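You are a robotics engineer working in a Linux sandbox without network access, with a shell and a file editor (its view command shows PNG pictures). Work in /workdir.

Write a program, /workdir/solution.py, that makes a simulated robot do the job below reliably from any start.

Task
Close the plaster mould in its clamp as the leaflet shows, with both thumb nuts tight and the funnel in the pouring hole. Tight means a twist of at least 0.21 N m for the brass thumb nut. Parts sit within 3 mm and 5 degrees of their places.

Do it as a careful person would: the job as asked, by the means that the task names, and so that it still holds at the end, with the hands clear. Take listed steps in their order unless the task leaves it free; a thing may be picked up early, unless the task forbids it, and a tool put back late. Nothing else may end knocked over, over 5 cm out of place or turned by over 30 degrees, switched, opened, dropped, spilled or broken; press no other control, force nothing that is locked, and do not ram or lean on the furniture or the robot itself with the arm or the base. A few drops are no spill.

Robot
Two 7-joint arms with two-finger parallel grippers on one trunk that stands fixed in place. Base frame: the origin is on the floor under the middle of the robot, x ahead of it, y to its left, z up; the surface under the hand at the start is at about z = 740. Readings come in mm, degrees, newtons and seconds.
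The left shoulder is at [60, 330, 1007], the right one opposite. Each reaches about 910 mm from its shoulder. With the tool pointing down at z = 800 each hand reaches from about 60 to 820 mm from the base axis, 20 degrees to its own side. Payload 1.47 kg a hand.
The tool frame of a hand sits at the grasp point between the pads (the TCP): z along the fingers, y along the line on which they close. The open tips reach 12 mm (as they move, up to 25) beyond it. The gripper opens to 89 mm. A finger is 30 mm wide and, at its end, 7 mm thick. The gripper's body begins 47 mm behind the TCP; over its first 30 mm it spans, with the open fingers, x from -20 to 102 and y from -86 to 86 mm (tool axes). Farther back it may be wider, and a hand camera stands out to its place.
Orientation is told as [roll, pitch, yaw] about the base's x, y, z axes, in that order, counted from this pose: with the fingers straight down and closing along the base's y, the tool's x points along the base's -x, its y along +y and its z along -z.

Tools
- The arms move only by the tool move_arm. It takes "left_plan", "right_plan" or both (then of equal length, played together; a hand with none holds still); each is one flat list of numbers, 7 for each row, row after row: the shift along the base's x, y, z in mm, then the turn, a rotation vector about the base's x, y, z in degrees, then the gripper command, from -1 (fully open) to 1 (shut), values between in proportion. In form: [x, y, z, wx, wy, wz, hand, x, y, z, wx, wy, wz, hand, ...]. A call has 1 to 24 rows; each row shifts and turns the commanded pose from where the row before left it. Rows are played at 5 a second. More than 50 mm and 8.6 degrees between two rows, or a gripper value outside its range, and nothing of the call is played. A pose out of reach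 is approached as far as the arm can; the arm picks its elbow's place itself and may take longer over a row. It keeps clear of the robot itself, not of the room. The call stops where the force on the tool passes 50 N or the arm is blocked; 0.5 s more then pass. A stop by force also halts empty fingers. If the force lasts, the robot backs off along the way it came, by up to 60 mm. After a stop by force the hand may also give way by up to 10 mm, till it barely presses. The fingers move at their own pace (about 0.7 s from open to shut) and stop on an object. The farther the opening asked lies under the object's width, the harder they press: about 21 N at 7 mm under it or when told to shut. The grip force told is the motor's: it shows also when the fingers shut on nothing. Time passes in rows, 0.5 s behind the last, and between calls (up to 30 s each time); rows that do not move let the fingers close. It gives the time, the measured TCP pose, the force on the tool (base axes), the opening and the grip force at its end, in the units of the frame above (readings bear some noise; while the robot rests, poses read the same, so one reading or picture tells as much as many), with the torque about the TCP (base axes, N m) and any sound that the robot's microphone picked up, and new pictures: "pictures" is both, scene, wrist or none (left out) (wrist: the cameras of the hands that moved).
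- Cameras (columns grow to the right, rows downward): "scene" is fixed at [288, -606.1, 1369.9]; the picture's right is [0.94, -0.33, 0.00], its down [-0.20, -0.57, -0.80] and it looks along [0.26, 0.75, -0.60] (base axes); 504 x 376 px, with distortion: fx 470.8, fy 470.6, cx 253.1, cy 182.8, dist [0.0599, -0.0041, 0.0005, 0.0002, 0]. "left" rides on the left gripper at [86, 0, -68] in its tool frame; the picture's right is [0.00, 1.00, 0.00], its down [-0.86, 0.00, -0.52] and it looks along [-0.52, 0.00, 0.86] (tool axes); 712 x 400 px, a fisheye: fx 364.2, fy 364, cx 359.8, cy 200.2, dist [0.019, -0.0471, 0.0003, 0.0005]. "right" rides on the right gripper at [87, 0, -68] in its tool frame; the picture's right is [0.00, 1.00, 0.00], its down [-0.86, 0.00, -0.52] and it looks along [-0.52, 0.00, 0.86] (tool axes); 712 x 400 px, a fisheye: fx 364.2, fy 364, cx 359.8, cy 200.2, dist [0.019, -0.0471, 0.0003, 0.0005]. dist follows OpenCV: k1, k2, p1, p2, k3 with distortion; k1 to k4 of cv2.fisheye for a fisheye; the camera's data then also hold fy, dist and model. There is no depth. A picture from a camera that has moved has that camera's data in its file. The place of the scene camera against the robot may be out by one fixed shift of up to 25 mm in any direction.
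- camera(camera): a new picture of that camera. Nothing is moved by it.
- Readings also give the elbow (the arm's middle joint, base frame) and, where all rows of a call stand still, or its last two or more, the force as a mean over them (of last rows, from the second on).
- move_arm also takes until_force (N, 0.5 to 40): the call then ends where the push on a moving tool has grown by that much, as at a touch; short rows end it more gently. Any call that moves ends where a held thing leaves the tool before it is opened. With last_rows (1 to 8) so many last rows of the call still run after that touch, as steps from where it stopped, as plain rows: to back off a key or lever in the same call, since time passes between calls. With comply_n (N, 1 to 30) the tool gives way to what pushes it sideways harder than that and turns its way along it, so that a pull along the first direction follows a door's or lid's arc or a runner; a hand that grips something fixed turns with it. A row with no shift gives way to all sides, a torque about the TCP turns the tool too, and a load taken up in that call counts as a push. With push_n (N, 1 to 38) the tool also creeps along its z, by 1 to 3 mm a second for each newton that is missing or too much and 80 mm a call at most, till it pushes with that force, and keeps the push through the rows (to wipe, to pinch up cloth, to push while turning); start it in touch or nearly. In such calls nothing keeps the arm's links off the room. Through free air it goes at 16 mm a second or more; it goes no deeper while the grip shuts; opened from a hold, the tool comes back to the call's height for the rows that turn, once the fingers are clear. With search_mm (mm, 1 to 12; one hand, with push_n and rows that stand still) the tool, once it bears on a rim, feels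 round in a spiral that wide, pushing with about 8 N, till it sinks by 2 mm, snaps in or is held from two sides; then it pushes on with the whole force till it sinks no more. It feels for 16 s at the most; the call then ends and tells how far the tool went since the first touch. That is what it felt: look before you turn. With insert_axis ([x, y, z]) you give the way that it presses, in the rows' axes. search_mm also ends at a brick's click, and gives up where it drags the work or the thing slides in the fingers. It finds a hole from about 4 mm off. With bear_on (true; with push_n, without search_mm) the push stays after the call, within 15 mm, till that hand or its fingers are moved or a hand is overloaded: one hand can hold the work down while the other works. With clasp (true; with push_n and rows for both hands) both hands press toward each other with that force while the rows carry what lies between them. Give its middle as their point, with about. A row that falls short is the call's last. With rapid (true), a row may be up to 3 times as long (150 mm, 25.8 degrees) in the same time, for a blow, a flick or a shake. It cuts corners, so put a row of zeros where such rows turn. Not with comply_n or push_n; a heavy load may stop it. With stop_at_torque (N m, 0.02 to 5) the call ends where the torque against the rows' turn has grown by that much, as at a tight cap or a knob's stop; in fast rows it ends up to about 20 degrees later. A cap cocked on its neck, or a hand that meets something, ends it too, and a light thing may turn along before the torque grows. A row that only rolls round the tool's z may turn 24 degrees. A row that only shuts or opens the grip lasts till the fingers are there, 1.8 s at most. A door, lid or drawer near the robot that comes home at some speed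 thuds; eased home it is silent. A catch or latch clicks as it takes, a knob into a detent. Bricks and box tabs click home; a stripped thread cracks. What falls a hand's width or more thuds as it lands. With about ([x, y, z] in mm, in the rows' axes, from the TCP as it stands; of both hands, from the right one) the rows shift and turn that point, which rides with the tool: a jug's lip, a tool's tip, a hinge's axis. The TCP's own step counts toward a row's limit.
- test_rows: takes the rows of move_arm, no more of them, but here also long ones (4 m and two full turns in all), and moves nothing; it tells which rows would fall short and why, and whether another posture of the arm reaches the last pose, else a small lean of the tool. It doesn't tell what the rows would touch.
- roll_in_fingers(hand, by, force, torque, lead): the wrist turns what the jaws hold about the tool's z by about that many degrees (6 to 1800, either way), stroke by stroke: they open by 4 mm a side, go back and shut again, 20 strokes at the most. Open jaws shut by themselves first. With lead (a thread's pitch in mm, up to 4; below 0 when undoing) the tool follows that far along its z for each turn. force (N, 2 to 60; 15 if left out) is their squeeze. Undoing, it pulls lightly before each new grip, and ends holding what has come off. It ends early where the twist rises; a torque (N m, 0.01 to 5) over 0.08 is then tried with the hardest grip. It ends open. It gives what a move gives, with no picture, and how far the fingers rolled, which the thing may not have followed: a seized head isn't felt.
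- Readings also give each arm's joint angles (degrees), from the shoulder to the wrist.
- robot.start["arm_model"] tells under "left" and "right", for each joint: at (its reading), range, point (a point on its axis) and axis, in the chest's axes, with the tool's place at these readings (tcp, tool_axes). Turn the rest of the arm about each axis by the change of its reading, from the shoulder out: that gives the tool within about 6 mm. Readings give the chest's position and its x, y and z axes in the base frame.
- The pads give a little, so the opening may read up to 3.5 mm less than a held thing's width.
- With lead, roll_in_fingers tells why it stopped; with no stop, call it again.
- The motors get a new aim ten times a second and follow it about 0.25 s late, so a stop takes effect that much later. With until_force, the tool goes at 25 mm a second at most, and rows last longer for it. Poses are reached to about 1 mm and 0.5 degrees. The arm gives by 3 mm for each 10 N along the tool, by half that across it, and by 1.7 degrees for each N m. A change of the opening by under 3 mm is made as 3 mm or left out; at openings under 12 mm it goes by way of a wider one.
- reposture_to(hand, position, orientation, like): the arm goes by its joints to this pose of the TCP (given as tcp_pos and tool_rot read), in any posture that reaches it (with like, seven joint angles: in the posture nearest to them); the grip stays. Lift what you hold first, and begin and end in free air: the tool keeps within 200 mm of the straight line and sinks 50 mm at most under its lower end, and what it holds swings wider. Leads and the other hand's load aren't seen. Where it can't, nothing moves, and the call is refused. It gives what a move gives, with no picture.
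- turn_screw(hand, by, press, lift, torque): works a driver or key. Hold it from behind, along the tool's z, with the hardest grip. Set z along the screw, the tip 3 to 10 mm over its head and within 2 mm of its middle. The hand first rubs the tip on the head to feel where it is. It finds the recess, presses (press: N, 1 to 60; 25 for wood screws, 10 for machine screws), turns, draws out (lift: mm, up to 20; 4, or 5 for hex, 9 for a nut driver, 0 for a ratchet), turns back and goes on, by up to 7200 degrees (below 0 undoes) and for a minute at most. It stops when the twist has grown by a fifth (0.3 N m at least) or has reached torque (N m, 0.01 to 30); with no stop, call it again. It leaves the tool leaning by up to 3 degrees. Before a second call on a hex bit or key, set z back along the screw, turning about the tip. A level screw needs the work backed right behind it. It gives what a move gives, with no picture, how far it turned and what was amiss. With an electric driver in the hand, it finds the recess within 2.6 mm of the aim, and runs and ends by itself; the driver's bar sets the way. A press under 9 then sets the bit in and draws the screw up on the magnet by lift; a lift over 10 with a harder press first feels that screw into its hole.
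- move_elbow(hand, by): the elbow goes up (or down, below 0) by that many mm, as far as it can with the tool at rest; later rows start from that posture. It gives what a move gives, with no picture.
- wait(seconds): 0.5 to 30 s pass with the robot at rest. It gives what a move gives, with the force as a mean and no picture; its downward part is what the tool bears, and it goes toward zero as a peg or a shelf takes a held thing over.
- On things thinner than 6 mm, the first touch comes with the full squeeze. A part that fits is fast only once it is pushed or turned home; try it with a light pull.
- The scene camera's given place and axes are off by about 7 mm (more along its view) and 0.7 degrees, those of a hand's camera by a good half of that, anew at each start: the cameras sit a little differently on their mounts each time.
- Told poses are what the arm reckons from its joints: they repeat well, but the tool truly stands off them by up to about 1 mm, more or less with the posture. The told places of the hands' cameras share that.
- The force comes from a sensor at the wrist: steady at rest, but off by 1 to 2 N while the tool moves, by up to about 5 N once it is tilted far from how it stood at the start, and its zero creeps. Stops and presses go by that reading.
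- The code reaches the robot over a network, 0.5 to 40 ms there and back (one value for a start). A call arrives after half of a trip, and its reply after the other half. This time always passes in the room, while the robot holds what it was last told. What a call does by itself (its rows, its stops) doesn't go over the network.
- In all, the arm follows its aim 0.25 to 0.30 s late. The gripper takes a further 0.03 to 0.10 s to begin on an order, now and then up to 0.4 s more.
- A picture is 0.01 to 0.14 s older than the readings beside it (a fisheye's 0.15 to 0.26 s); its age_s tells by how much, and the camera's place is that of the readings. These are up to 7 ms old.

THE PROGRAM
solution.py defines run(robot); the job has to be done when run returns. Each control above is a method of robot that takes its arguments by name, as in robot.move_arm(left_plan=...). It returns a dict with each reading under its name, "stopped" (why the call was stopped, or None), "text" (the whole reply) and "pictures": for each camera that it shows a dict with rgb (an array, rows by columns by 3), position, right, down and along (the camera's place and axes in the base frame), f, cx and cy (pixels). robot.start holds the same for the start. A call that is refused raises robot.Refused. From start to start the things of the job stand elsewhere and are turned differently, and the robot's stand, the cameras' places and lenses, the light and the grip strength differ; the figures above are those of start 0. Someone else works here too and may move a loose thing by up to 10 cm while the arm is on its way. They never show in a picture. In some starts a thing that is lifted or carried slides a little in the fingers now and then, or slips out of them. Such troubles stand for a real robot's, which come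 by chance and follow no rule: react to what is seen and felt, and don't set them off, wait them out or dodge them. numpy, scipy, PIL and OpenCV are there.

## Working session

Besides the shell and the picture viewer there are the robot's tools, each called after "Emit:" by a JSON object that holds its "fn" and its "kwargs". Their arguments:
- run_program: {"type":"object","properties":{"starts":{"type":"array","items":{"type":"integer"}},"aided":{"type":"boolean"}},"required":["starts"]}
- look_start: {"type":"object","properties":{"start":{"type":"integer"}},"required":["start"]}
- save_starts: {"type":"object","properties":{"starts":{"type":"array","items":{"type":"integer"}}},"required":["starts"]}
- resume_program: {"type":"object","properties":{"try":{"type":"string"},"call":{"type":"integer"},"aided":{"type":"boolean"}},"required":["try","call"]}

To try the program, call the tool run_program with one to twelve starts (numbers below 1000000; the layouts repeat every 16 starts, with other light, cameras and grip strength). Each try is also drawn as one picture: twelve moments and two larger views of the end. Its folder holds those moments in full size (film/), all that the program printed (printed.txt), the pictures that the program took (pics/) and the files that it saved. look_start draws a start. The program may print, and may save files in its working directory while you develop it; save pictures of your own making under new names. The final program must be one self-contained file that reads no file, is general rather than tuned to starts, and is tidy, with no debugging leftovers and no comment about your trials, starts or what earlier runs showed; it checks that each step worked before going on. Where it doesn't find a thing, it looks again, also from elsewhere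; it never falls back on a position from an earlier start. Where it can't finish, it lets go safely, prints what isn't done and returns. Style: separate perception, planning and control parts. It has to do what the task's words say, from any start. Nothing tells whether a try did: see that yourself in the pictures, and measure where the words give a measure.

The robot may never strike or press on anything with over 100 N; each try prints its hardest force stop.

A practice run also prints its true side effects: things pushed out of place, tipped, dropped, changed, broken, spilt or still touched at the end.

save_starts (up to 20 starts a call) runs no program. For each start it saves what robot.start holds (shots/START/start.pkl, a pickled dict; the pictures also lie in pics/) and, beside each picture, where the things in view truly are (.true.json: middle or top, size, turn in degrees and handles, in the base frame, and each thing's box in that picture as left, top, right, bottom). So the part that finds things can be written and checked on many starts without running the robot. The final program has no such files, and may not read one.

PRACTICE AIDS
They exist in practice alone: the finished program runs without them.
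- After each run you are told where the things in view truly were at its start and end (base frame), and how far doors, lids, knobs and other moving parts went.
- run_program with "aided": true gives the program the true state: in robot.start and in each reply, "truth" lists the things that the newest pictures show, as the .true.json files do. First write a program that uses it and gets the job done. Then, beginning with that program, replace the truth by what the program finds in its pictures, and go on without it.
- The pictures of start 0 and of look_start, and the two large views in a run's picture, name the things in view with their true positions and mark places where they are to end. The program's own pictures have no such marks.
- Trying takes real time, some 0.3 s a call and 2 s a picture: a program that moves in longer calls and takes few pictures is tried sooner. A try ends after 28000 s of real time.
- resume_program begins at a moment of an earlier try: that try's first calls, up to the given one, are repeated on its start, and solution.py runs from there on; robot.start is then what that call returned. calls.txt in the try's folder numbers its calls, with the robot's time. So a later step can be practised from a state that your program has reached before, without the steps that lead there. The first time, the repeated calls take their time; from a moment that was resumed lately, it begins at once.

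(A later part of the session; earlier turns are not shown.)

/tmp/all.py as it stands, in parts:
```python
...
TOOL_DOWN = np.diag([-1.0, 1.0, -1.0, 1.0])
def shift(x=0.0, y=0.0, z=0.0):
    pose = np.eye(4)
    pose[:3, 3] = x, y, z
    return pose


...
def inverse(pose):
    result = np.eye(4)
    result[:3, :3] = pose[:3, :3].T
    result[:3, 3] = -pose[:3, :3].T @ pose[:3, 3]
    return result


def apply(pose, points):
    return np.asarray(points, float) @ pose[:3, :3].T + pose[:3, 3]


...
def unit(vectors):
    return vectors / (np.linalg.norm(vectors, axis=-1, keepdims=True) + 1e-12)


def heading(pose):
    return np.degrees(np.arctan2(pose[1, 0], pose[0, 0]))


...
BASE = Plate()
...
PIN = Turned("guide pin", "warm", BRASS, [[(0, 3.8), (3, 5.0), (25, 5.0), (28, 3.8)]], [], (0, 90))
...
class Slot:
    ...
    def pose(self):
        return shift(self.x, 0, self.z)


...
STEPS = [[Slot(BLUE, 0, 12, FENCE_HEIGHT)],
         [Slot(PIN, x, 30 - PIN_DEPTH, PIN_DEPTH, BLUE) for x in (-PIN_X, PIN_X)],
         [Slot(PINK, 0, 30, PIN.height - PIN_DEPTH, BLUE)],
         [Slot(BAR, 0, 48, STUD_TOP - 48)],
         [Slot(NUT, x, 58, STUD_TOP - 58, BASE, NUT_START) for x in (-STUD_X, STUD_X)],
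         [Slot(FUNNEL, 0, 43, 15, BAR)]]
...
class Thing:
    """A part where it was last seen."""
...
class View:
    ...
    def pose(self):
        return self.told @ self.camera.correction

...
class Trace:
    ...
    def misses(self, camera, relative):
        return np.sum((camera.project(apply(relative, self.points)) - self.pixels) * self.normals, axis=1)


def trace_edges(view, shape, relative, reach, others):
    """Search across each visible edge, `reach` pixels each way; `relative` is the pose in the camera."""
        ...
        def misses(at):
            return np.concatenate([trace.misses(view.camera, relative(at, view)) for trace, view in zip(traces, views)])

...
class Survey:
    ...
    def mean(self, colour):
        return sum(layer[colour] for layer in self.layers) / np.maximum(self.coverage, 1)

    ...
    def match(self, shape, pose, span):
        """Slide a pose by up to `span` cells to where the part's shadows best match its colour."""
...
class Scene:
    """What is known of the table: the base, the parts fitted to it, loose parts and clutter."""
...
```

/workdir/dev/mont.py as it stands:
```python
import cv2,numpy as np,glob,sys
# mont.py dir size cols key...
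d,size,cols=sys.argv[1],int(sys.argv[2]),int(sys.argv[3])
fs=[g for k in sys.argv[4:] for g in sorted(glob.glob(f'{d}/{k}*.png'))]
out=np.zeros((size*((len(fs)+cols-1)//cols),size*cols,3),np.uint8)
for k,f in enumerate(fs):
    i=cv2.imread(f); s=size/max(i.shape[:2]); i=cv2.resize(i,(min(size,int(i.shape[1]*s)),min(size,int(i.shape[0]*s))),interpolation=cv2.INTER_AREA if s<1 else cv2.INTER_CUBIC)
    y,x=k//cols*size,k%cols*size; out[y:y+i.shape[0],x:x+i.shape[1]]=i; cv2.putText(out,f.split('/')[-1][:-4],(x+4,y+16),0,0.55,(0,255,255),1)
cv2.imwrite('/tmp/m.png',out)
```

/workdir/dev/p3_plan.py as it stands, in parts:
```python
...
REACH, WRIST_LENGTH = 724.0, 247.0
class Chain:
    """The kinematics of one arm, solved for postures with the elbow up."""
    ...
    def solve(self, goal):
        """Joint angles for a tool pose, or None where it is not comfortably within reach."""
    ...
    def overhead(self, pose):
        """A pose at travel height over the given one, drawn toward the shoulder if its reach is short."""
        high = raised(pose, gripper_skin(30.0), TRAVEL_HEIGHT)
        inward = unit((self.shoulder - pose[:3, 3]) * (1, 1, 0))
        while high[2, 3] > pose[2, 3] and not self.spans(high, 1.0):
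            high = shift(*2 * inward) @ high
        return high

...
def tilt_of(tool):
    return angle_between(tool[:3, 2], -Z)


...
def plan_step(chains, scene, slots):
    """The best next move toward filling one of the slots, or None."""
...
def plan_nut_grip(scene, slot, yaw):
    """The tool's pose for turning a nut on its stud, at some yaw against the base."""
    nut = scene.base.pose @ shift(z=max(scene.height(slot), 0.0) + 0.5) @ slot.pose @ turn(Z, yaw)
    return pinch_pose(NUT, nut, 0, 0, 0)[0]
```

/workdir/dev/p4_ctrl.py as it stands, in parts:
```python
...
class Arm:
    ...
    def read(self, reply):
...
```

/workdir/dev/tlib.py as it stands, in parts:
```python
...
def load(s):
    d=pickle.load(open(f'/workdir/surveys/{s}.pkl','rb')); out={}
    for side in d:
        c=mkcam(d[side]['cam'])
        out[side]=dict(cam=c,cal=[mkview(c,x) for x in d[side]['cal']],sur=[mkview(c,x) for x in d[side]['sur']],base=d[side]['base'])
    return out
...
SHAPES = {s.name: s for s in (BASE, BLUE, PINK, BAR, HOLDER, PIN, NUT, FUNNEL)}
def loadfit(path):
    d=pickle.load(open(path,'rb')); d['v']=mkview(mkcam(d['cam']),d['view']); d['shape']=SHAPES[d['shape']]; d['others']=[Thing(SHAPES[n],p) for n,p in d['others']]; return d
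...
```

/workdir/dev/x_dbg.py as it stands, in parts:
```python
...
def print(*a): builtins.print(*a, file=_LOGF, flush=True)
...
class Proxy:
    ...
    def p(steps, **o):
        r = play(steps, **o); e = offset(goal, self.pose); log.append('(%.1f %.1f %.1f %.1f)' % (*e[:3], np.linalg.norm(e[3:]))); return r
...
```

View /tmp/m.png

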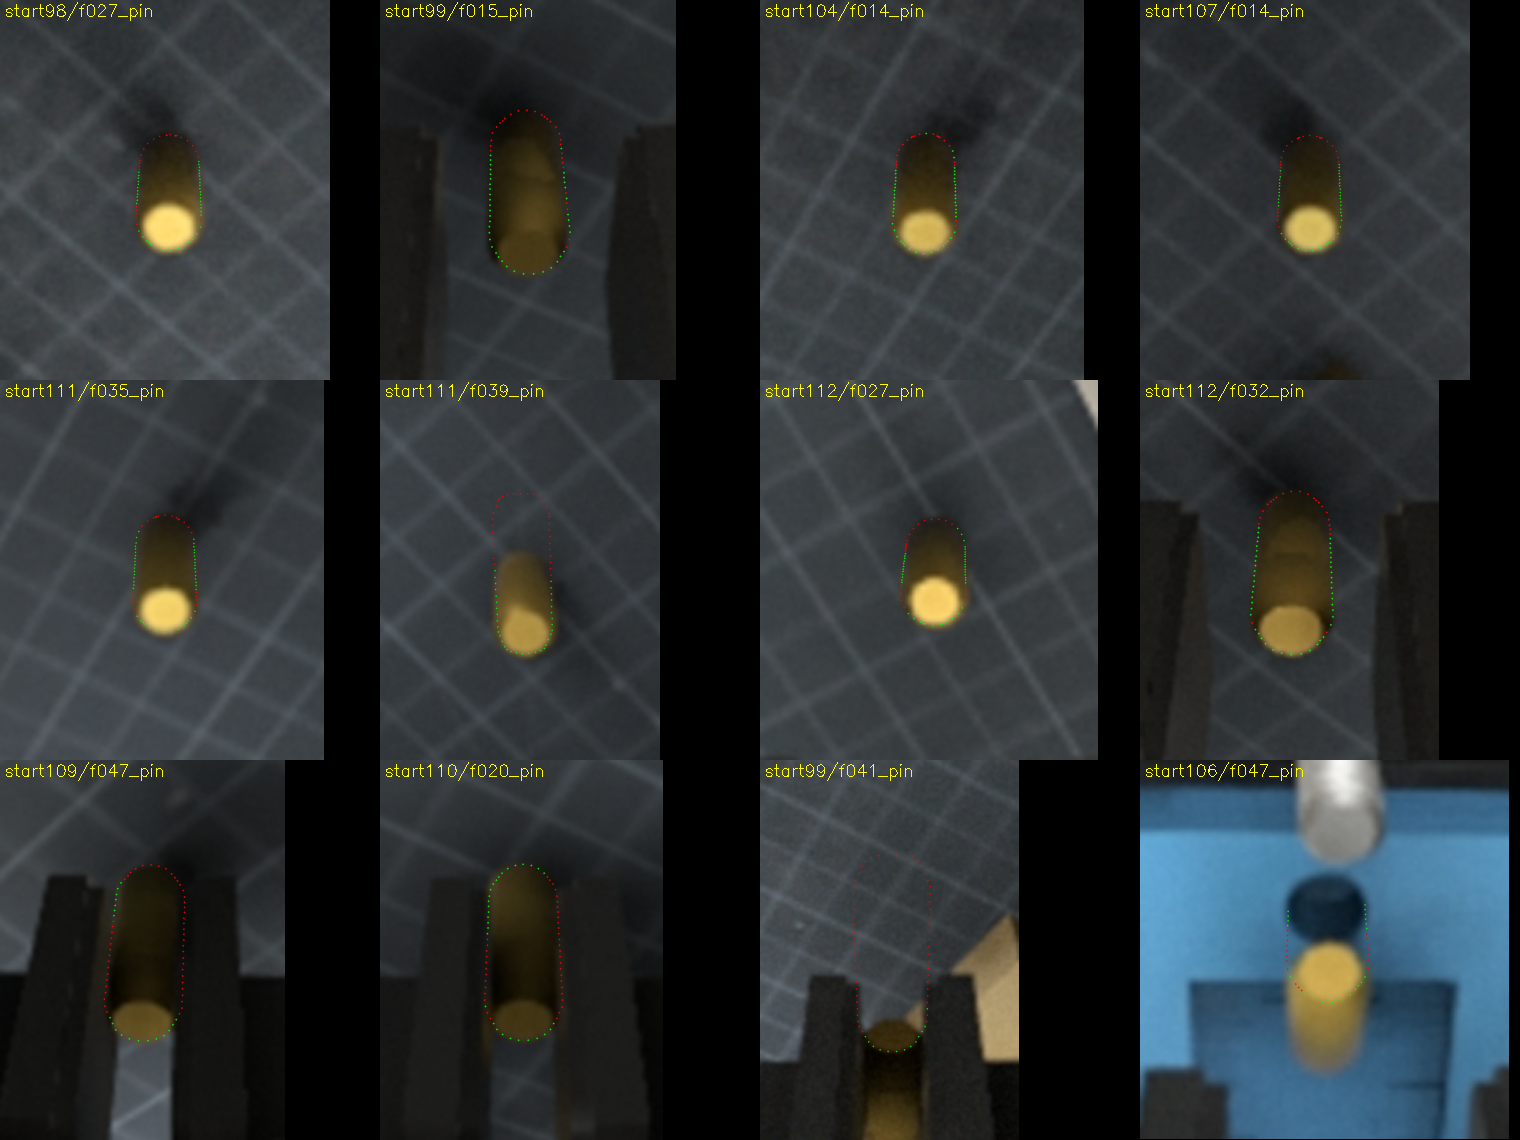

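```bash
cd /workdir/runs; sed -n '/^\[17[0-9]\] pin/,/TROUBLE/p' 023_start106/log.txt | head -50 | cut -c1-150; echo; echo ==== 99; sed -n '/^\[2[4-9][0-9]\] /,/TROUBLE the guide pin has/p' 023_start99/log.txt | head -60 | cut -c1-150
```

```text
[175] pin:l
   [179] f027_pin rest d=[1.24 0.57 0.   0.   0.   0.  ] s=0.81 n=50
   settle (-0.2 -0.5 0.5 0.1)
   feel False [ 0.27  0.51 -0.4  -0.03 -0.1   0.1 ] [0.1 0.1 0.4]
   [183] f028_pin rest d=[ 0.05  0.19 -0.05  0.    0.    0.  ] s=0.77 n=93
   settle 
   [186] f029_pin hand d=[-0.04  0.01  0.02  0.   -0.02  0.  ] s=0.61 n=42
   [190] f030_pin hand d=[ 0.01  0.01  0.24  0.   -0.01  0.  ] s=0.65 n=45
   [190] f031_pin hand d=[-1.51 -0.02  1.58 -0.   -0.47 -0.  ] s=0.83 n=57
[190] slid [-1.5 -0.   1.6 -0.  -0.5 -0. ] s0.83
   [190] f032_base rest d=[-1.06 -0.38  0.15 -0.    0.   -0.06] s=0.95 n=217
   [190] f033_blue rest d=[ 0.1  -0.6   0.   -0.    0.   -0.52] s=0.99 n=116
   settle (0.3 0.1 0.5 0.2)
   [193] f034_pin hand d=[-0.01 -0.   -0.23  0.    0.02  0.  ] s=0.80 n=55
   [193] f035_pin hand d=[-0.87 -0.02  0.87  0.    2.43 -0.  ] s=0.83 n=57
   [193] f036_base rest d=[ 0.29 -0.31  0.51  0.   -0.    0.14] s=0.96 n=193
   [193] f037_blue rest d=[-0.07 -0.15  0.    0.   -0.    0.1 ] s=0.71 n=55
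   settle (0.6 0.0 0.2 0.2)(0.3 0.3 0.1 0.6)(0.1 0.4 -0.1 0.1)
   feel True [ 0.03  0.25 12.64  0.05 -0.21 -0.03] [0.  0.3 1.2]
   press [ 0.9  -0.2  -0.6  -0.11 -0.09  0.  ] [-1.4  1.5  7.3] None
   press [-2.4   0.9  -4.6  -0.21 -0.09  0.3 ] [-0.9  0.9  9.2] None
[199] seek [-2.4  0.9 -4.6]
   [203] f038_pin hand d=[ 0.03 -0.    0.29  0.    0.01 -0.  ] s=0.78 n=54
   [203] f039_pin hand d=[-0.55 -0.01  1.06 -0.    0.11 -0.  ] s=0.78 n=54
   [203] f040_base rest d=[-0.18 -0.01 -0.11 -0.    0.   -0.17] s=0.95 n=192
   [203] f041_blue rest d=[-0.93 -0.69  0.    0.   -0.    0.05] s=0.80 n=61
   settle (-0.8 0.0 0.2 0.2)
   [206] f042_pin hand d=[ 0.   -0.01  0.05 -0.    0.01 -0.  ] s=0.74 n=51
   [206] f043_pin hand d=[-0.39  0.    1.04 -0.   -0.97 -0.  ] s=0.78 n=54
   [206] f044_base rest d=[-0.16  0.09 -0.07  0.    0.    0.08] s=0.95 n=190
   [206] f045_blue rest d=[-0.08  0.31  0.    0.   -0.    0.13] s=0.67 n=55
   settle (0.2 0.1 -0.1 0.2)
   feel True [ 0.63 -0.17  8.39 -0.15  0.11 -0.07] [0.1 0.1 0.9]
   press [ 0.9  -0.2  -0.8  -0.01 -0.1   0.  ] [-1.8  2.2  7.7] None
   press [-0.8   0.9  -2.1   0.29 -0.12  0.9 ] [-1.8  3.3  8.9] None
[210] seek [-0.8  0.9 -2.1]
   [218] f046_base rest d=[ 0.08  0.26 -0.18 -0.    0.   -0.04] s=0.97 n=403
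   [218] f047_pin rest d=[ 0.06 -0.11 -1.54  0.05  0.69  0.  ] s=0.51 n=40
[218] TROUBLE the guide pin does not sit in its place

==== 99
[247] survey True missing []
       pink half [ 383.2 -152.9  749. ] yaw 114 up 1.00
       clamp bar [ 544.1 -268.2  745. ] yaw 95 up 1.00
       pin holder [576.7 190.3 750.5] yaw 82 up 1.00
       funnel [437.2   7.9 760.5] yaw 0 up 1.00
       thumb nut [ 757.2 -336.4  747.5] yaw 0 up 1.00
       thumb nut [719.7 191.5 747.5] yaw 0 up 1.00
       guide pin [636.  257.7 745. ] yaw 165 up 0.00
       guide pin [721.2 -47.9 754. ] yaw 0 up 1.00
STATE 247
[247] pin:r c3 t10/10 6s
   [253] f023_pin rest d=[1.27 0.09 0.   0.   0.   0.  ] s=0.76 n=51
   settle (-0.5 0.3 -1.0 0.2)(-0.5 -0.6 0.7 0.2)
   feel False [-0.59 -0.25 -0.11  0.22  0.01 -0.07] [-0.4  0.5  0.3]
   [258] f024_pin rest d=[-0.25 -0.04 -0.54  0.    0.    0.  ] s=0.73 n=99
   settle (-0.0 -0.2 -0.6 0.3)
   [262] f025_pin hand d=[ 0.04 -0.06  0.02 -0.03 -0.   -0.02] s=0.00 n=0
   [267] f026_pin hand d=[-0.04 -0.02 -0.11  0.   -0.02  0.  ] s=0.67 n=46
   [267] f027_pin hand d=[-1.72 -0.04  1.51  0.    1.04 -0.  ] s=0.68 n=47
   [267] f028_base rest d=[-0.78  1.45 -0.7  -0.   -0.    0.17] s=0.96 n=228
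   [267] f029_blue rest d=[-0.04 -0.67  0.    0.    0.    0.18] s=0.98 n=115
   settle (0.1 -0.5 -0.5 0.2)
   [270] f030_pin hand d=[ 0.03 -0.01  0.1  -0.    0.05 -0.  ] s=0.55 n=38
   [270] f031_pin hand d=[-1.27 -0.04  1.31  0.    1.88 -0.  ] s=0.67 n=46
[270] slid [-1.3 -0.   1.3  0.   1.9 -0. ] s0.67
   [270] f032_base rest d=[ 0.1   0.32  0.54 -0.    0.    0.03] s=0.96 n=194
   [270] f033_blue rest d=[-0.   -0.17  0.   -0.    0.   -0.06] s=0.81 n=67
   settle (-0.4 0.2 0.5 0.6)(0.2 1.0 -0.7 0.3)(0.5 -0.1 -0.1 0.5)
   feel True [ 0.63  0.8  11.38 -0.3  -0.19 -0.01] [-0.5  0.8  1.4]
   press [  0.2   -0.2  -10.5    0.1   -0.03   0.  ] [-2.3  1.1  7.3] None
   [283] f034_base rest d=[-0.08 -0.16 -0.29  0.   -0.   -0.02] s=0.97 n=445
   [283] f035_pin rest d=[ 0.77 -0.45 -0.12  0.59  0.08 -0.  ] s=1.00 n=85
STATE 283
[283] pin:l c28 STAGE[672.   0.] up0.0
   [290] f036_pin rest d=[-0.86  0.28  0.   -0.   -0.   -0.37] s=0.99 n=67
   settle (0.6 0.0 0.4 0.3)
   feel False [ 0.22 -0.48 -0.4  -0.12 -0.07  0.23] [ 0.3 -0.2  0.1]
   [294] f037_pin rest d=[-0.57  0.12 -0.18 -0.    0.   -0.03] s=0.97 n=133
   settle (0.2 0.1 -0.0 0.3)
   [298] f038_pin hand d=[ 0. -0. -0.  0. -0.  0.] s=0.00 n=0
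   [303] f039_pin hand d=[ 0. -0.  0. -0.  0.  0.] s=0.00 n=0
   [303] f040_pin hand d=[ 0. -0.  0. -0.  0.  0.] s=0.00 n=0
[303] TROUBLE the guide pin has slipped
```

```bash
cd /workdir/runs; grep -n "slid" 023_start*/log.txt 021*/log.txt | cut -c1-120; echo; sed -n '/^\[26[0-9]\] pin/,/TROUBLE/p' 023_start109/log.txt | head -30 | cut -c1-150;  grep -n "pin:\|TROUBLE\|seek\|slid" 023_start109/log.txt | head -40
```

```text
023_start103/log.txt:148:[353] slid [ 0.2 -0.   3.4 -0.  -0.   0. ] s0.68
023_start105/log.txt:69:[190] slid [-1.1 -0.   1.4  0.  -0.6 -0. ] s0.93
023_start106/log.txt:69:[190] slid [-1.5 -0.   1.6 -0.  -0.5 -0. ] s0.83
023_start107/log.txt:186:[580] slid [ 0.1 -0.   1.3  0.  -0.   0. ] s0.67
023_start109/log.txt:103:[293] slid [-1.5 -0.  -0.6 -0.  -2.  -0. ] s0.41
023_start109/log.txt:160:[439] slid [-1.2  0.   1.1  0.   0.3  0. ] s0.55
023_start109/log.txt:217:[586] slid [ 0.1  0.   1.4 -0.  -0.   0. ] s0.54
023_start109/log.txt:242:[654] slid [-1.9  0.   1.  -0.  -2.4 -0. ] s0.39
023_start110/log.txt:178:[447] slid [ 0.2 -0.   4.2 -0.   0.1 -0. ] s0.86
023_start110/log.txt:241:[576] slid [-0.3  0.   7.4  0.   0.6 -0. ] s0.74
023_start110/log.txt:265:[611] slid [-1.7  0.   3.   0.  -3.1  0. ] s0.85
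023_start111/log.txt:58:[203] slid [ 0.   0.   4.8  0.  -0.3 -0.1] s0.95
023_start112/log.txt:196:[525] slid [-0.5 -0.   5.2  0.  -0.6 -0. ] s0.92
023_start98/log.txt:236:[592] slid [-1.6 -0.   1.6 -0.  -0.7  0. ] s0.69
023_start99/log.txt:89:[270] slid [-1.3 -0.   1.3  0.   1.9 -0. ] s0.67

[266] pin:r
   [272] f033_pin rest d=[ 0.22 -0.66  0.    0.    0.    0.  ] s=0.94 n=46
   settle (-0.2 -0.1 -0.6 0.1)
   feel False [-0.6  -0.32 -0.8  -0.1  -0.1  -0.1 ] [ 0.3 -0.4  0.1]
   [276] f034_pin rest d=[ 0.04 -0.51 -0.98  0.    0.    0.  ] s=0.85 n=76
   settle (0.4 -0.0 0.1 0.6)(0.3 -0.0 0.1 0.2)
   [281] f035_pin hand d=[ 0.25  0.06  0.04  0.03 -0.    0.  ] s=0.20 n=14
   [285] f036_pin hand d=[ 0.02  0.    0.43  0.   -0.01  0.  ] s=0.54 n=37
   [285] f037_pin hand d=[-0.02  0.    0.4   0.   -0.6  -0.  ] s=0.52 n=36
   [285] f038_base rest d=[-0.15 -0.25 -0.98 -0.    0.    0.45] s=0.88 n=207
   [285] f039_blue rest d=[-0.23  0.82  0.   -0.    0.   -0.02] s=0.92 n=104
[287] TROUBLE the right arm fell short of its pose
37:[143] pin:l
57:[170] seek [-2.4  0.7 -4.7]
61:[177] TROUBLE no guide pin is seen within reach
74:[222] TROUBLE no guide pin is seen within reach
88:[266] pin:r
99:[287] TROUBLE the right arm fell short of its pose
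103:[293] slid [-1.5 -0.  -0.6 -0.  -2.  -0. ] s0.41
119:[342] pin:r
128:[361] TROUBLE the guide pin has slipped
147:[415] pin:r
156:[434] TROUBLE the guide pin has slipped
160:[439] slid [-1.2  0.   1.1  0.   0.3  0. ] s0.55
176:[488] pin:r
185:[507] TROUBLE the guide pin has slipped
204:[562] pin:r
213:[581] TROUBLE the guide pin has slipped
217:[586] slid [ 0.1  0.   1.4 -0.  -0.   0. ] s0.54
233:[635] pin:r
242:[654] slid [-1.9  0.   1.  -0.  -2.4 -0. ] s0.39
254:[663] seek [ -1.   -5.9 -11.3]
257:[670] TROUBLE the guide pin does not sit in its place
270:[715] TROUBLE no guide pin is seen within reach
283:[759] TROUBLE no guide pin is seen within reach
296:[803] TROUBLE no guide pin is seen within reach
309:[847] TROUBLE no guide pin is seen within reach
322:[891] TROUBLE no guide pin is seen within reach
335:[935] TROUBLE no guide pin is seen within reachgrep: 021*/log.txt: No such file or directory
```

```bash
cd /workdir/dev; python3 mont.py ../runs/023_start106 380 4 f028 f029 f030 f031 f034 f037 f038 f041 f042 f045 f046 f047
```

```text
(no output)
```

View /tmp/m.png

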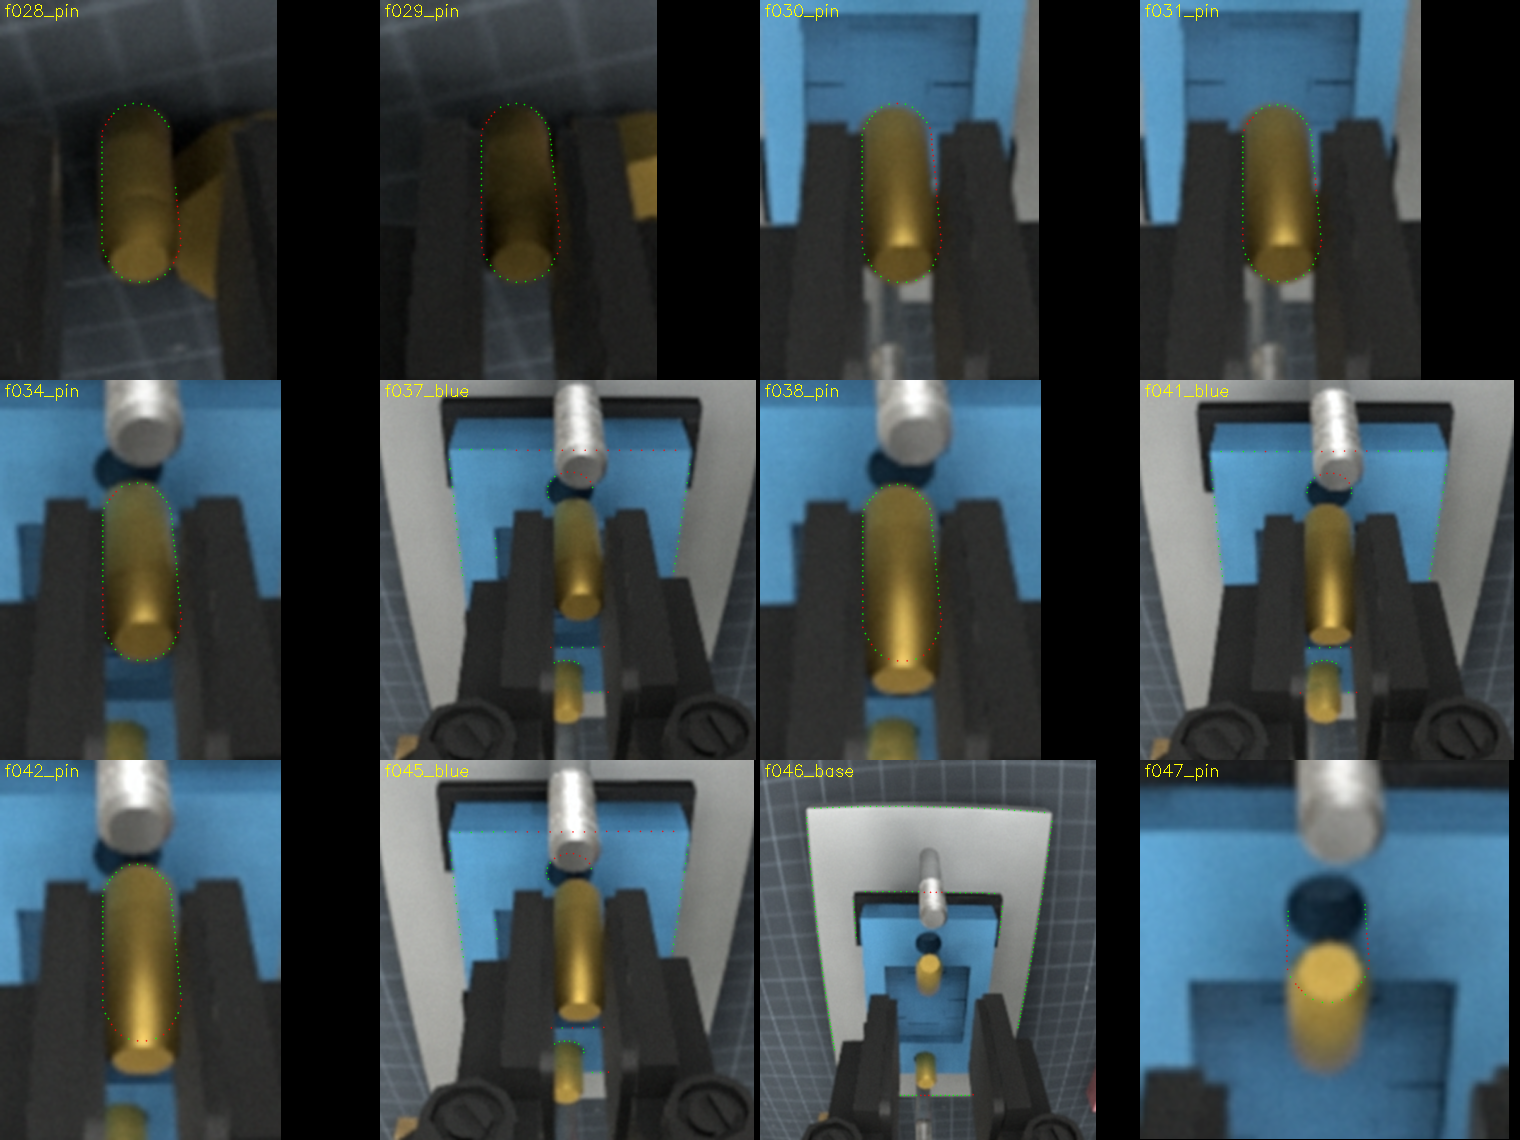

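```bash
cd /workdir/runs; python3 - <<'E'
import re,glob
rows=[]
for f in sorted(glob.glob('023_start*/log.txt')):
    L=open(f).read().split('\n'); cur=None; slid=''
    for i,l in enumerate(L):
        m=re.match(r'\[\d+\] (\w+):(\w)(.*)',l)
        if m and m[1] in('pin','nut','pink','blue','bar','funnel'): cur=m[1]; info=m[3]; slid=''
        if ' slid ' in l: slid='SLID'
        if l.startswith('   press') and L[i-1].startswith('   feel'):
            fe=re.search(r'feel (\w+) \[(.*?)\]',L[i-1]); pr=re.search(r'press \[(.*?)\] \[(.*?)\]',l)
            z=float(fe[2].split()[2]); p=[float(x) for x in pr[1].split()]
            rows.append((cur,f[9:12].strip('/'),f'{z-3:5.1f} {z-3+p[2]:5.1f} xy({p[0]:.1f},{p[1]:.1f}) F[{pr[2]}] {slid} {info[:12]} {"SEEK" if L[i+1].startswith("   press") else ""}'))
for k in ('blue','pin','pink','bar','nut','funnel'):
    print(k)
    for r in rows:
        if r[0]==k: print('  ',r[1],r[2])
E
```

```text
blue
   101   0.6   0.5 xy(0.4,-0.1) F[-2.1  0.8  7. ]   
   103   0.3   0.2 xy(0.3,-0.1) F[-2.6  0.6  7.4]   
   104   0.5   0.1 xy(0.3,-0.3) F[-0.6  0.3  6.6]   
   105   0.2   0.1 xy(0.3,0.1) F[-3.3 -1.4  6.6]   
   106  -0.4  -0.4 xy(0.2,-0.2) F[-2.8  2.1  6.8]   
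   107   0.6   0.4 xy(0.4,-0.3) F[-2.3  1.6  6.4]   c3 
   109   3.0  -0.3 xy(0.4,-0.3) F[-2.1  1.7  6.9]   
   110   0.6   0.6 xy(0.3,-0.2) F[-2.9  1.7  6.6]   
   111   0.3   0.2 xy(0.2,0.1) F[-2.8 -1.1  8.4] SLID  
   112   0.6   0.3 xy(0.5,-0.3) F[-4.9  2.1  8.5]   
   98   3.3   0.2 xy(-0.5,-0.5) F[-2.9  1.1  6.1]   
   99   0.5   0.2 xy(0.3,0.2) F[-3.4 -0.5  7.9]   
pin
   101   9.3  -1.2 xy(-0.1,0.0) F[-1.3 -1.3  6.5]   
   101  -0.8  -1.0 xy(0.4,0.2) F[-3.4 -2.   8. ]   c3 t10/10 
   103   0.2  -0.4 xy(0.9,-0.3) F[-1.9  0.6  8.2]   
   103   8.9  -0.9 xy(0.3,-0.1) F[-2.7 -0.7  7.8]   
   104  10.0  -0.3 xy(0.3,0.0) F[-2.6  0.9  6.1]   
   104  -0.7  -0.9 xy(0.1,-0.1) F[-4.5  2.8  9. ]   c5 t10/10 
   105  -0.7  -1.0 xy(0.2,-0.3) F[-1.6  1.4  6.8]   
   105   8.3   7.8 xy(0.4,-0.5) F[-2.6  3.1  7.2] SLID  SEEK
   106  -0.9  -1.2 xy(0.8,-0.4) F[-2.1  1.4  7.7]   
   106   9.6   9.0 xy(0.9,-0.2) F[-1.4  1.5  7.3] SLID  SEEK
   106   5.4   4.6 xy(0.9,-0.2) F[-1.8  2.2  7.7] SLID  SEEK
   107   8.9  -1.0 xy(0.9,-0.5) F[-1.8  2.4  8.3] SLID  
   107   1.9   1.6 xy(0.5,-0.4) F[-1.8  2.1  7.4]   
   109  10.4   3.8 xy(-0.4,0.6) F[ 0.6 -0.2  0.3]   SEEK
   109   9.5   9.1 xy(0.9,0.2) F[-1.8 -1.4  7.6] SLID  SEEK
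   110  -0.2  -0.6 xy(0.5,-0.1) F[-1.9  1.1  7.2]   
   110   0.1  -0.1 xy(0.5,-0.4) F[-2.3  2.4  7.6]   
   111   8.9   8.4 xy(0.1,-0.3) F[-1.3  3.9  8.9]   SEEK
   112  -0.5  -0.6 xy(0.1,-0.3) F[-3.7  1.3  7.3]   
   112  -0.5  -0.7 xy(0.3,0.3) F[-1.2 -1.4  7.6]   c4 t10/10 
   98   9.2  -1.0 xy(0.4,0.3) F[-2.9 -2.   7.8]   
   98  -1.0  -1.3 xy(0.7,-0.9) F[-0.7  1.6  8.9]   
   99   8.4  -2.1 xy(0.2,-0.2) F[-2.3  1.1  7.3] SLID  c3 t10/10 6 
pink
   101   0.5   0.1 xy(0.1,0.1) F[-1.2 -0.7  6.9]   
   103   0.6   0.3 xy(0.5,0.0) F[-2.4 -1.3  6.9]   
   104   0.4   0.1 xy(0.4,0.5) F[-2.3 -3.3  7.2]   
   105   0.1  -0.0 xy(0.3,0.2) F[-2.1 -1.2  6.6]   
   107   0.3   0.2 xy(0.2,0.1) F[-3.1 -1.6  7.2]   
   110   0.4   0.3 xy(0.1,0.1) F[-5.2 -2.5  8.5] SLID  
   112   0.1  -0.0 xy(0.1,0.1) F[-2.9 -2.1  7.7]   
   98  12.5  -0.4 xy(0.5,0.5) F[-3.  -2.4  7.7]   
bar
   101   0.3  -0.7 xy(0.5,0.0) F[-3.  -1.7  7.8]   
   103  -0.2  -0.6 xy(0.1,-0.2) F[-1.9  2.   6.9]   
   104  -0.6  -1.0 xy(0.2,0.1) F[-1.9 -2.5  8.3]   
   105  -0.2  -0.8 xy(0.5,0.1) F[-2.1 -1.7  7.8]   
   107  -0.5  -0.7 xy(0.5,0.3) F[-3.4 -1.9  7.8]   
   110   3.7   3.2 xy(0.2,0.4) F[-2.1 -1.2  6.7]   SEEK
   112  -0.2  -0.6 xy(0.4,0.1) F[-2.1 -1.4  7.5] SLID  
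   98  -0.8  -0.9 xy(0.1,0.2) F[-3.  -2.3  8.1]   
nut
   101   0.0   0.0 xy(0.0,0.0) F[-3.4  1.4  6.4]   
   101  -0.9  -1.0 xy(0.0,0.1) F[-3.7 -2.8  7.5]   
   103   1.2   1.2 xy(0.1,0.0) F[-3.9  1.3  8.5] SLID  
   103   0.7   0.7 xy(0.0,0.0) F[-3.2  2.2  7.6]   
   104   0.2   0.2 xy(0.0,0.0) F[-6.4  4.2  8.8]   
   104   0.6   0.6 xy(0.0,0.1) F[-3.4 -4.   8.7]   c6 
   105   0.9   0.9 xy(0.0,0.0) F[-4.   2.1  7.7]   
   105  -0.1  -0.2 xy(0.0,0.0) F[-2.7  2.3  7.8]   
   107  -0.7  -0.7 xy(0.1,0.0) F[-3.5 -2.   7.2]   
   107  -0.2  -0.2 xy(0.1,-0.1) F[-4.2 -0.8  6.2]   
   110  -1.0  -1.0 xy(0.0,0.0) F[-3.7 -1.2  6.6] SLID  
   110   0.2   0.2 xy(0.0,-0.1) F[-3.   2.2  6.7]   
   112   1.1  -0.3 xy(-0.1,-0.2) F[-4.3 -2.9  7.1]   
   112   0.7   0.6 xy(0.0,0.0) F[-2.8 -1.6  7.8]   c3 
   98  -0.4  -0.4 xy(0.0,0.0) F[-4.1 -3.7  8.6]   
   98  -0.2  -0.3 xy(0.1,0.0) F[-3.9 -2.3  8.3]   
funnel
   101  14.4  14.2 xy(0.7,0.2) F[ 0.7 -0.1  6.7]   c9 t10/52 SEEK
   103   0.8   0.7 xy(0.1,-0.2) F[ 0.5 -0.5  6.1]   
   104  -0.5  -0.5 xy(0.3,-0.8) F[-2.1  0.7  7.2]   
   105   0.1   0.0 xy(0.6,0.4) F[-0.9 -0.6  7.1]   
   107   0.5   0.6 xy(0.7,0.3) F[-2.7 -2.6  7.9]   
   110   0.6   0.5 xy(0.1,-0.1) F[-1.5  1.4  6.7]   
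   98   3.5   0.2 xy(0.8,-0.2) F[-2.6 -2.3  8.5]   
```

```bash
cd /workdir/runs; for p in "101 blue.half" "110 blue.half" "111 blue.half" "103 clamp.bar" "112 pink.half" "107 thumb.nut" "109 guide.pin" "111 guide.pin" "99 guide.pin"; do set -- $p; echo "== $p"; grep "^       $2" 023_start$1/log.txt | head -8 | cut -c18-; done; grep -n "TROUBLE" 023_start107/log.txt | tail -3;  cd ../dev; python3 mont.py ../runs/023_start99 380 4 f036 f037 f041 f025; ls ../runs/023_start99 | head -80 | tr '\n' ' '
```

```text
== 101 blue.half
[394.1  79.9 749. ] yaw 38 up 1.00
[342.1 134.7 749. ] yaw 57 up 1.00
== 110 blue.half
[491.5 166.1 749. ] yaw 169 up 1.00
[420.3 104.9 749. ] yaw 165 up 1.00
== 111 blue.half
[770.2 181.5 749. ] yaw 70 up 1.00
[775.  118.9 749. ] yaw 69 up 1.00
== 103 clamp.bar
[425.1  97.4 745. ] yaw 74 up 1.00
[460.1 160.3 745. ] yaw 75 up 1.00
== 112 pink.half
[ 489.6 -190.3  749. ] yaw 68 up 1.00
[ 489.2 -190.4  749. ] yaw 68 up 1.00
[ 488.7 -190.1  749. ] yaw 68 up 1.00
[ 489.8 -190.3  749. ] yaw 68 up 1.00
[ 489.8 -190.4  749. ] yaw 68 up 1.00
[ 424.  -180.8  749. ] yaw 58 up 1.00
== 107 thumb.nut
[ 492.4 -211.4  747.5] yaw 0 up 1.00
[ 404.9 -314.5  747.5] yaw 0 up 1.00
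[ 404.9 -314.6  747.5] yaw 0 up 1.00
[ 492.5 -211.5  747.5] yaw 0 up 1.00
[ 404.4 -313.7  747.5] yaw 0 up 1.00
[ 492.  -211.6  747.5] yaw 0 up 1.00
[ 492.3 -211.4  747.5] yaw 0 up 1.00
[ 404.9 -314.4  747.5] yaw 0 up 1.00
== 109 guide.pin
[647.6 267.2 754. ] yaw 0 up 1.00
[563.1  40.2 754. ] yaw 0 up 1.00
[ 455.2 -119.2  754. ] yaw 0 up 1.00
[ 454.8 -118.8  754. ] yaw 0 up 1.00
[ 459. -121.  754.] yaw 0 up 1.00
[ 455.3 -120.1  754. ] yaw 0 up 1.00
[ 455.9 -119.4  754. ] yaw 0 up 1.00
== 111 guide.pin
[623.3 253.6 754. ] yaw 0 up 1.00
[742.4 272.6 754. ] yaw 0 up 1.00
[623.8 253.8 754. ] yaw 0 up 1.00
[742.8 272.6 754. ] yaw 0 up 1.00
[753.1 283.4 745. ] yaw 49 up 0.00
[742.4 272.7 754. ] yaw 0 up 1.00
[742.6 272.7 754. ] yaw 0 up 1.00
[752.9 283.2 745. ] yaw 47 up 0.00
== 99 guide.pin
[720.5 -48.1 754. ] yaw 0 up 1.00
[635.5 257.8 745. ] yaw 164 up 0.00
[635.7 257.5 745. ] yaw 164 up 0.00
[719.8 -48.6 754. ] yaw 0 up 1.00
[636.  257.7 745. ] yaw 165 up 0.00
[721.2 -47.9 754. ] yaw 0 up 1.00
162:[516] TROUBLE the guide pin is not where it was
205:[604] TROUBLE the guide pin is not between the fingers
311:[798] TROUBLE the thumb nut is not between the fingers
before109.pkl before195.pkl before247.pkl calls.txt f001_base.pkl f001_base.png f002_blue.pkl f002_blue.png f003_blue.pkl f003_blue.png f004_blue.pkl f004_blue.png f005_blue.pkl f005_blue.png f006_blue.pkl f006_blue.png f007_blue.pkl f007_blue.png f008_base.pkl f008_base.png f009_blue.pkl f009_blue.png f010_blue.pkl f010_blue.png f011_base.pkl f011_base.png f012_base.pkl f012_base.png f013_blue.pkl f013_blue.png f014_pin.pkl f014_pin.png f015_pin.pkl f015_pin.png f016_base.pkl f016_base.png f017_pin.pkl f017_pin.png f018_pin.pkl f018_pin.png f019_pin.pkl f019_pin.png f020_base.pkl f020_base.png f021_pin.pkl f021_pin.png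 f022_pin.pkl f022_pin.png f023_pin.pkl f023_pin.png f024_pin.pkl f024_pin.png f025_pin.pkl f025_pin.png f026_pin.pkl f026_pin.png f027_pin.pkl f027_pin.png f028_base.pkl f028_base.png f029_blue.pkl f029_blue.png f030_pin.pkl f030_pin.png f031_pin.pkl f031_pin.png f032_base.pkl f032_base.png f033_blue.pkl f033_blue.png f034_base.pkl f034_base.png f035_pin.pkl f035_pin.png f036_pin.pkl f036_pin.png f037_pin.pkl f037_pin.png f038_pin.pkl f038_pin.png 
```

View /tmp/m.png

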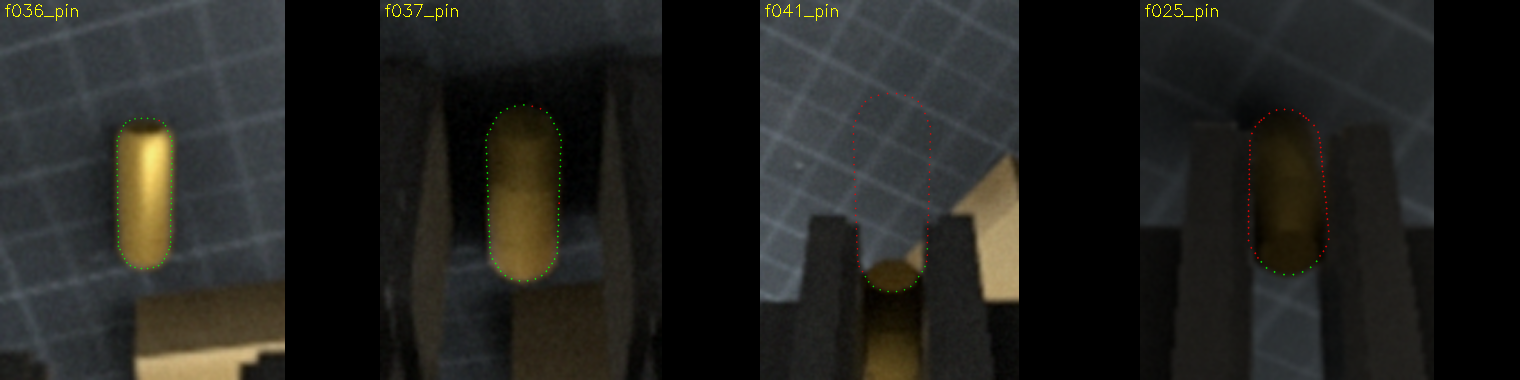

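```bash
cd /workdir/dev; cp -r /workdir/dev /workdir/dev_bak2; cat > t_pin.py <<'E'
exec(open('tlib.py').read())
import glob
# residuals of pin edges by kind, for resting upright pins seen from close
PIN.circles=[(3.8,1)]
res={}
for f in sorted(glob.glob('../runs/023_start*/f*_pin.pkl')):
    d=loadfit(f); v=d['v']; pose=d['fit']
    if pose[2,2]<0.98: continue
    kind='hand' if d['axes'] is not None else ('table' if pose[2,3]<745 else 'seat')
    if kind=='table': kind+='_near' if np.linalg.norm(v.eye-pose[:3,3])<150 else '_far'
    rel=inverse(v.pose)@pose; tr=trace_edges(v,PIN,rel,2.5,d['others'])
    if len(tr.points)<20: continue
    m=tr.misses(v.camera,rel); p=tr.points; r=np.hypot(p[:,0],p[:,1])
    eye=apply(inverse(pose),v.eye); near=(p[:,:2]@unit(eye[:2]))>0.5
    groups={'side':(p[:,2]>4)&(p[:,2]<24),'bottom':p[:,2]<3.01,'topfar':(p[:,2]>24.9)&~near,'circle':(p[:,2]>27.9)&near}
    for g,k in groups.items():
        if k.sum(): res.setdefault((kind,g),[]).append((tr.found[k].mean(), np.median(m[k&tr.found]) if (k&tr.found).sum()>2 else np.nan,k.sum()))
for k in sorted(res):
    a=np.array(res[k]); print(k,len(a),'found %.2f'%a[:,0].mean(),'miss %.2f +- %.2f'%(np.nanmean(a[:,1]),np.nanstd(a[:,1])),'n %.0f'%a[:,2].mean())
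E
python3 t_pin.py; grep -h -A12 '"guide pin' ../shots/0/pics/000_scene.true.json | tr -d ' \n' | head -c 600
```

```text
('hand', 'bottom') 145 found 0.81 miss -0.05 +- 0.36 n 16
('hand', 'circle') 141 found 0.74 miss 0.24 +- 0.62 n 7
('hand', 'side') 145 found 0.64 miss 0.93 +- 0.69 n 32
('hand', 'topfar') 145 found 0.78 miss 0.15 +- 0.20 n 17
('seat', 'bottom') 3 found 0.88 miss 0.54 +- 0.41 n 11
('seat', 'circle') 91 found 0.66 miss -0.13 +- 0.97 n 5
('seat', 'side') 130 found 0.88 miss 0.23 +- 0.54 n 20
('seat', 'topfar') 130 found 0.83 miss 0.33 +- 0.71 n 16
('table_far', 'bottom') 61 found 0.39 miss 0.35 +- 0.39 n 16
('table_far', 'circle') 62 found 0.99 miss -0.20 +- 0.35 n 5
('table_far', 'side') 62 found 0.96 miss 0.36 +- 0.19 n 33
('table_far', 'topfar') 62 found 1.00 miss 0.12 +- 0.08 n 17
('table_near', 'bottom') 35 found 0.47 miss -0.17 +- 0.32 n 16
('table_near', 'circle') 36 found 0.81 miss 0.24 +- 0.35 n 7
('table_near', 'side') 36 found 0.97 miss 0.45 +- 0.35 n 33
('table_near', 'topfar') 36 found 0.96 miss 0.20 +- 0.17 n 16
```

```bash
cd /workdir/dev; grep -n "nut:\|screw" ../runs/023_start112/log.txt | head; tail -n 12 ../runs/023_start112/log.txt | cut -c1-140; grep -n -A3 "^\[300\] bar" ../runs/023_start101/log.txt; sed -n '286,292p' ../runs/023_start109/calls.txt | cut -c1-260; cat > t_reach.py <<'E'
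exec(open('tlib.py').read())
SLOTS=[s for st in STEPS for s in st]
def loadstate(path):
    st=pickle.load(open(path,'rb')); sc=Scene(); sc.base=Thing(BASE,st['base']); sc.fitted={SLOTS[k]:v for k,v in st['fitted'].items()}
    sc.loose=[Thing(SHAPES[n],p) for n,p in st['loose']]; sc.clutter=np.float32(st['clutter'])
    return st,sc,{s:Chain(st['start'],s) for s in ('left','right')}
if __name__=='__main__':
    st,sc,ch=loadstate('../runs/023_start112/state602.pkl'); print(st['grips'], sc.base.pose[:3,3], heading(sc.base.pose))
    for k,(side,yaw) in st['grips'].items():
        t=plan_nut_grip(sc,SLOTS[k],yaw); c=ch[side]
        for p in (t,shift(z=40)@t,c.overhead(shift(z=40)@t)): print(k,side,p[:3,3],np.linalg.norm(apply(p,-WRIST_LENGTH*Z)-c.shoulder).round(1),c.solve(p))
    st,sc,ch=loadstate('../runs/023_start101/state300.pkl')
    m=plan_step(ch,sc,[SLOTS[4]]); c=ch[m.side]
    for p in (m.pick,shift(z=80)@m.pick,c.overhead(shift(z=80)@m.pick)): print(m.side,p[:3,3],np.linalg.norm(apply(p,-WRIST_LENGTH*Z)-c.shoulder).round(1),c.solve(p))
    print(c.limits.T)
E
python3 t_reach.py
```

```text
208:[541] nut:r
225:[564] screw 1210
226:[565] screw 806
230:[572] nut:r c3
247:[594] screw 1150
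248:[595] screw 866
STATE 929
[931] TROUBLE a pose is out of the right arm's reach
Looking again, as a pose is out of the right arm's reach.
   [976] f120_base rest d=[ 0.19 -0.03 -0.15  0.    0.    0.01] s=0.94 n=732
   [976] f121_funnel rest d=[-2.49  0.45 -0.05 -0.17 -1.65 -0.  ] s=0.13 n=60
[976] survey True missing []
       pin holder [636.1 255.6 750.5] yaw 90 up 1.00
       funnel [552.7 191.2 760.5] yaw 0 up 1.00
STATE 976
[978] TROUBLE a pose is out of the right arm's reach
Looking again, as a pose is out of the right arm's reach.
Not done: a funnel is not in its place; the nuts are not tight.
124:[300] bar:r
125-[301] TROUBLE a pose is out of the right arm's reach
126-Looking again, as a pose is out of the right arm's reach.
127-   [346] f057_base rest d=[ 0.38 -0.49 -0.01 -0.    0.    0.13] s=0.93 n=851
286 385.6 s move_arm
287 386.4 s move_arm
288 387.4 s wait
289 390.1 s move_arm
290 391.0 s move_arm
291 394.3 s move_arm
292 395.3 s wait
{5: ('right', np.float64(-104.85351840938638)), 6: ('right', np.float64(-150.22570900668828))} [612.62  58.54 739.38] 90.17196553317923
5 right [612.82  -5.46 826.87] 644.5 [  30.39   41.63    0.     80.66    0.01   57.72 -134.91]
5 right [612.82  -5.46 866.87] 649.9 [  30.39   38.95    0.     78.33    0.01   62.72 -134.91]
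5 right [612.82  -5.46 900.47] 656.2 [  30.39   37.26    0.     75.51    0.     67.23 -134.91]
6 right [612.43 122.54 826.87] 717.2 [ 39.31  64.5    0.    40.21   0.01  75.29 -80.62]
6 right [612.43 122.54 866.87] 722.1 [ 39.31  65.26   0.    32.3    0.01  82.43 -80.62]
6 right [607.79 118.73 900.47] 721.9 None
right [ 769.07 -291.13  766.69] 710.1 [   3.12   65.89   -0.     47.55    0.     66.56 -140.4 ]
right [ 769.07 -291.13  846.69] 715.3 [   3.12   61.68   -0.     42.08    0.     76.24 -140.4 ]
right [ 767.07 -291.24  900.47] 721.8 None
[[-175. -116. -175.   -3. -175.  -95. -175.]
 [ 175.  118.  175.  181.  175.  178.  175.]]
```

```bash
cd /workdir/dev; cat > /tmp/a.py <<'E'
__name__='x'
exec(open('t_reach.py').read())
st,sc,ch=loadstate('../runs/023_start109/state266.pkl')
print(sc.base.pose[:3,3],heading(sc.base.pose))
m=plan_step(ch,sc,[s for s in SLOTS[1:3] if s not in sc.fitted]); c=ch[m.side]
t=m.goal@m.grip
for p in (m.pick,t,shift(z=20)@t,shift(z=62)@t): print(m.side,p[:3,3],heading(p@TOOL_DOWN),np.linalg.norm(apply(p,-WRIST_LENGTH*Z)-c.shoulder).round(1),c.solve(p))
for n in ('f036_pin','f040_pin','f041_pin','f061_pin','f048_pin'):
    try: d=loadfit(f'../runs/023_start109/{n}.pkl'); p=d['v'].tool; print(n,p[:3,3],heading(p@TOOL_DOWN),tilt_of(p),c.solve(p))
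    except Exception as e: print(e)
E
python3 /tmp/a.py; sed -n '96,108p' ../runs/023_start109/log.txt | cut -c1-150
```

```text
[628.11 -90.12 740.86] 94.1943375238979
right [563.06  40.2  782.65] -90.00000000000001 624.8 [ 36.33  42.13   0.    87.66  -0.    50.21 -53.64]
right [625.56 -57.87 801.51] -85.64604345731536 628.8 [ 25.68  40.96   0.    86.28  -0.01  52.77 -68.65]
right [625.56 -57.87 821.51] -85.64604345731536 630.4 [ 25.68  39.22  -0.    85.7   -0.01  55.08 -68.65]
right [625.56 -57.87 863.51] -85.64604345731536 635.9 [ 25.68  36.17   0.    83.5   -0.    60.33 -68.65]
f036_pin [626.02 -57.94 862.41] -85.81854676637842 0.10526092921784198 [ 25.62  36.32   0.    83.44   0.12  60.23 -68.59]
f040_pin [ 455.79 -119.92  862.62] -90.11943629601025 0.1695496432015629 [ 27.92   4.3    0.   130.36   0.06  45.5  -61.97]
f041_pin [ 455.79 -119.92  862.62] -90.11943629601025 0.1695496432015629 [ 27.92   4.3    0.   130.36   0.06  45.5  -61.97]
f061_pin [ 456.47 -119.02  861.09] -149.76459493744844 0.15567030634149218 [ 27.95   4.56   0.   130.37   0.21  45.1   -2.41]
f048_pin [ 629.54 -122.27  862.53] -85.1943536408238 0.4115847667884911 [ 19.9   32.05   0.    90.31   0.42  57.84 -75.1 ]
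   [285] f037_pin hand d=[-0.02  0.    0.4   0.   -0.6  -0.  ] s=0.52 n=36
   [285] f038_base rest d=[-0.15 -0.25 -0.98 -0.    0.    0.45] s=0.88 n=207
   [285] f039_blue rest d=[-0.23  0.82  0.   -0.    0.   -0.02] s=0.92 n=104
[287] TROUBLE the right arm fell short of its pose
Looking again, as the right arm fell short of its pose.
   [293] f040_pin hand d=[-0.12 -0.   -1.43  0.    0.02 -0.  ] s=0.22 n=15
   [293] f041_pin hand d=[-1.51 -0.   -0.6  -0.   -2.04 -0.  ] s=0.41 n=28
[293] slid [-1.5 -0.  -0.6 -0.  -2.  -0. ] s0.41
   feel False [-0.05 -1.3  -0.18 -0.26 -0.08 -0.1 ] [ 0.3 -0.7  0.1]
   feel True [-0.15 -1.2   1.82 -0.06  0.32 -0.09] [ 0.7 -0.5  0.1]
STATE 297
   [342] f042_base rest d=[-0.56  0.38  0.5   0.   -0.   -0.4 ] s=0.78 n=1040
   [342] f043_pin rest d=[-2.58  1.61 -3.7  -1.3  -0.97  0.  ] s=0.29 n=51
```

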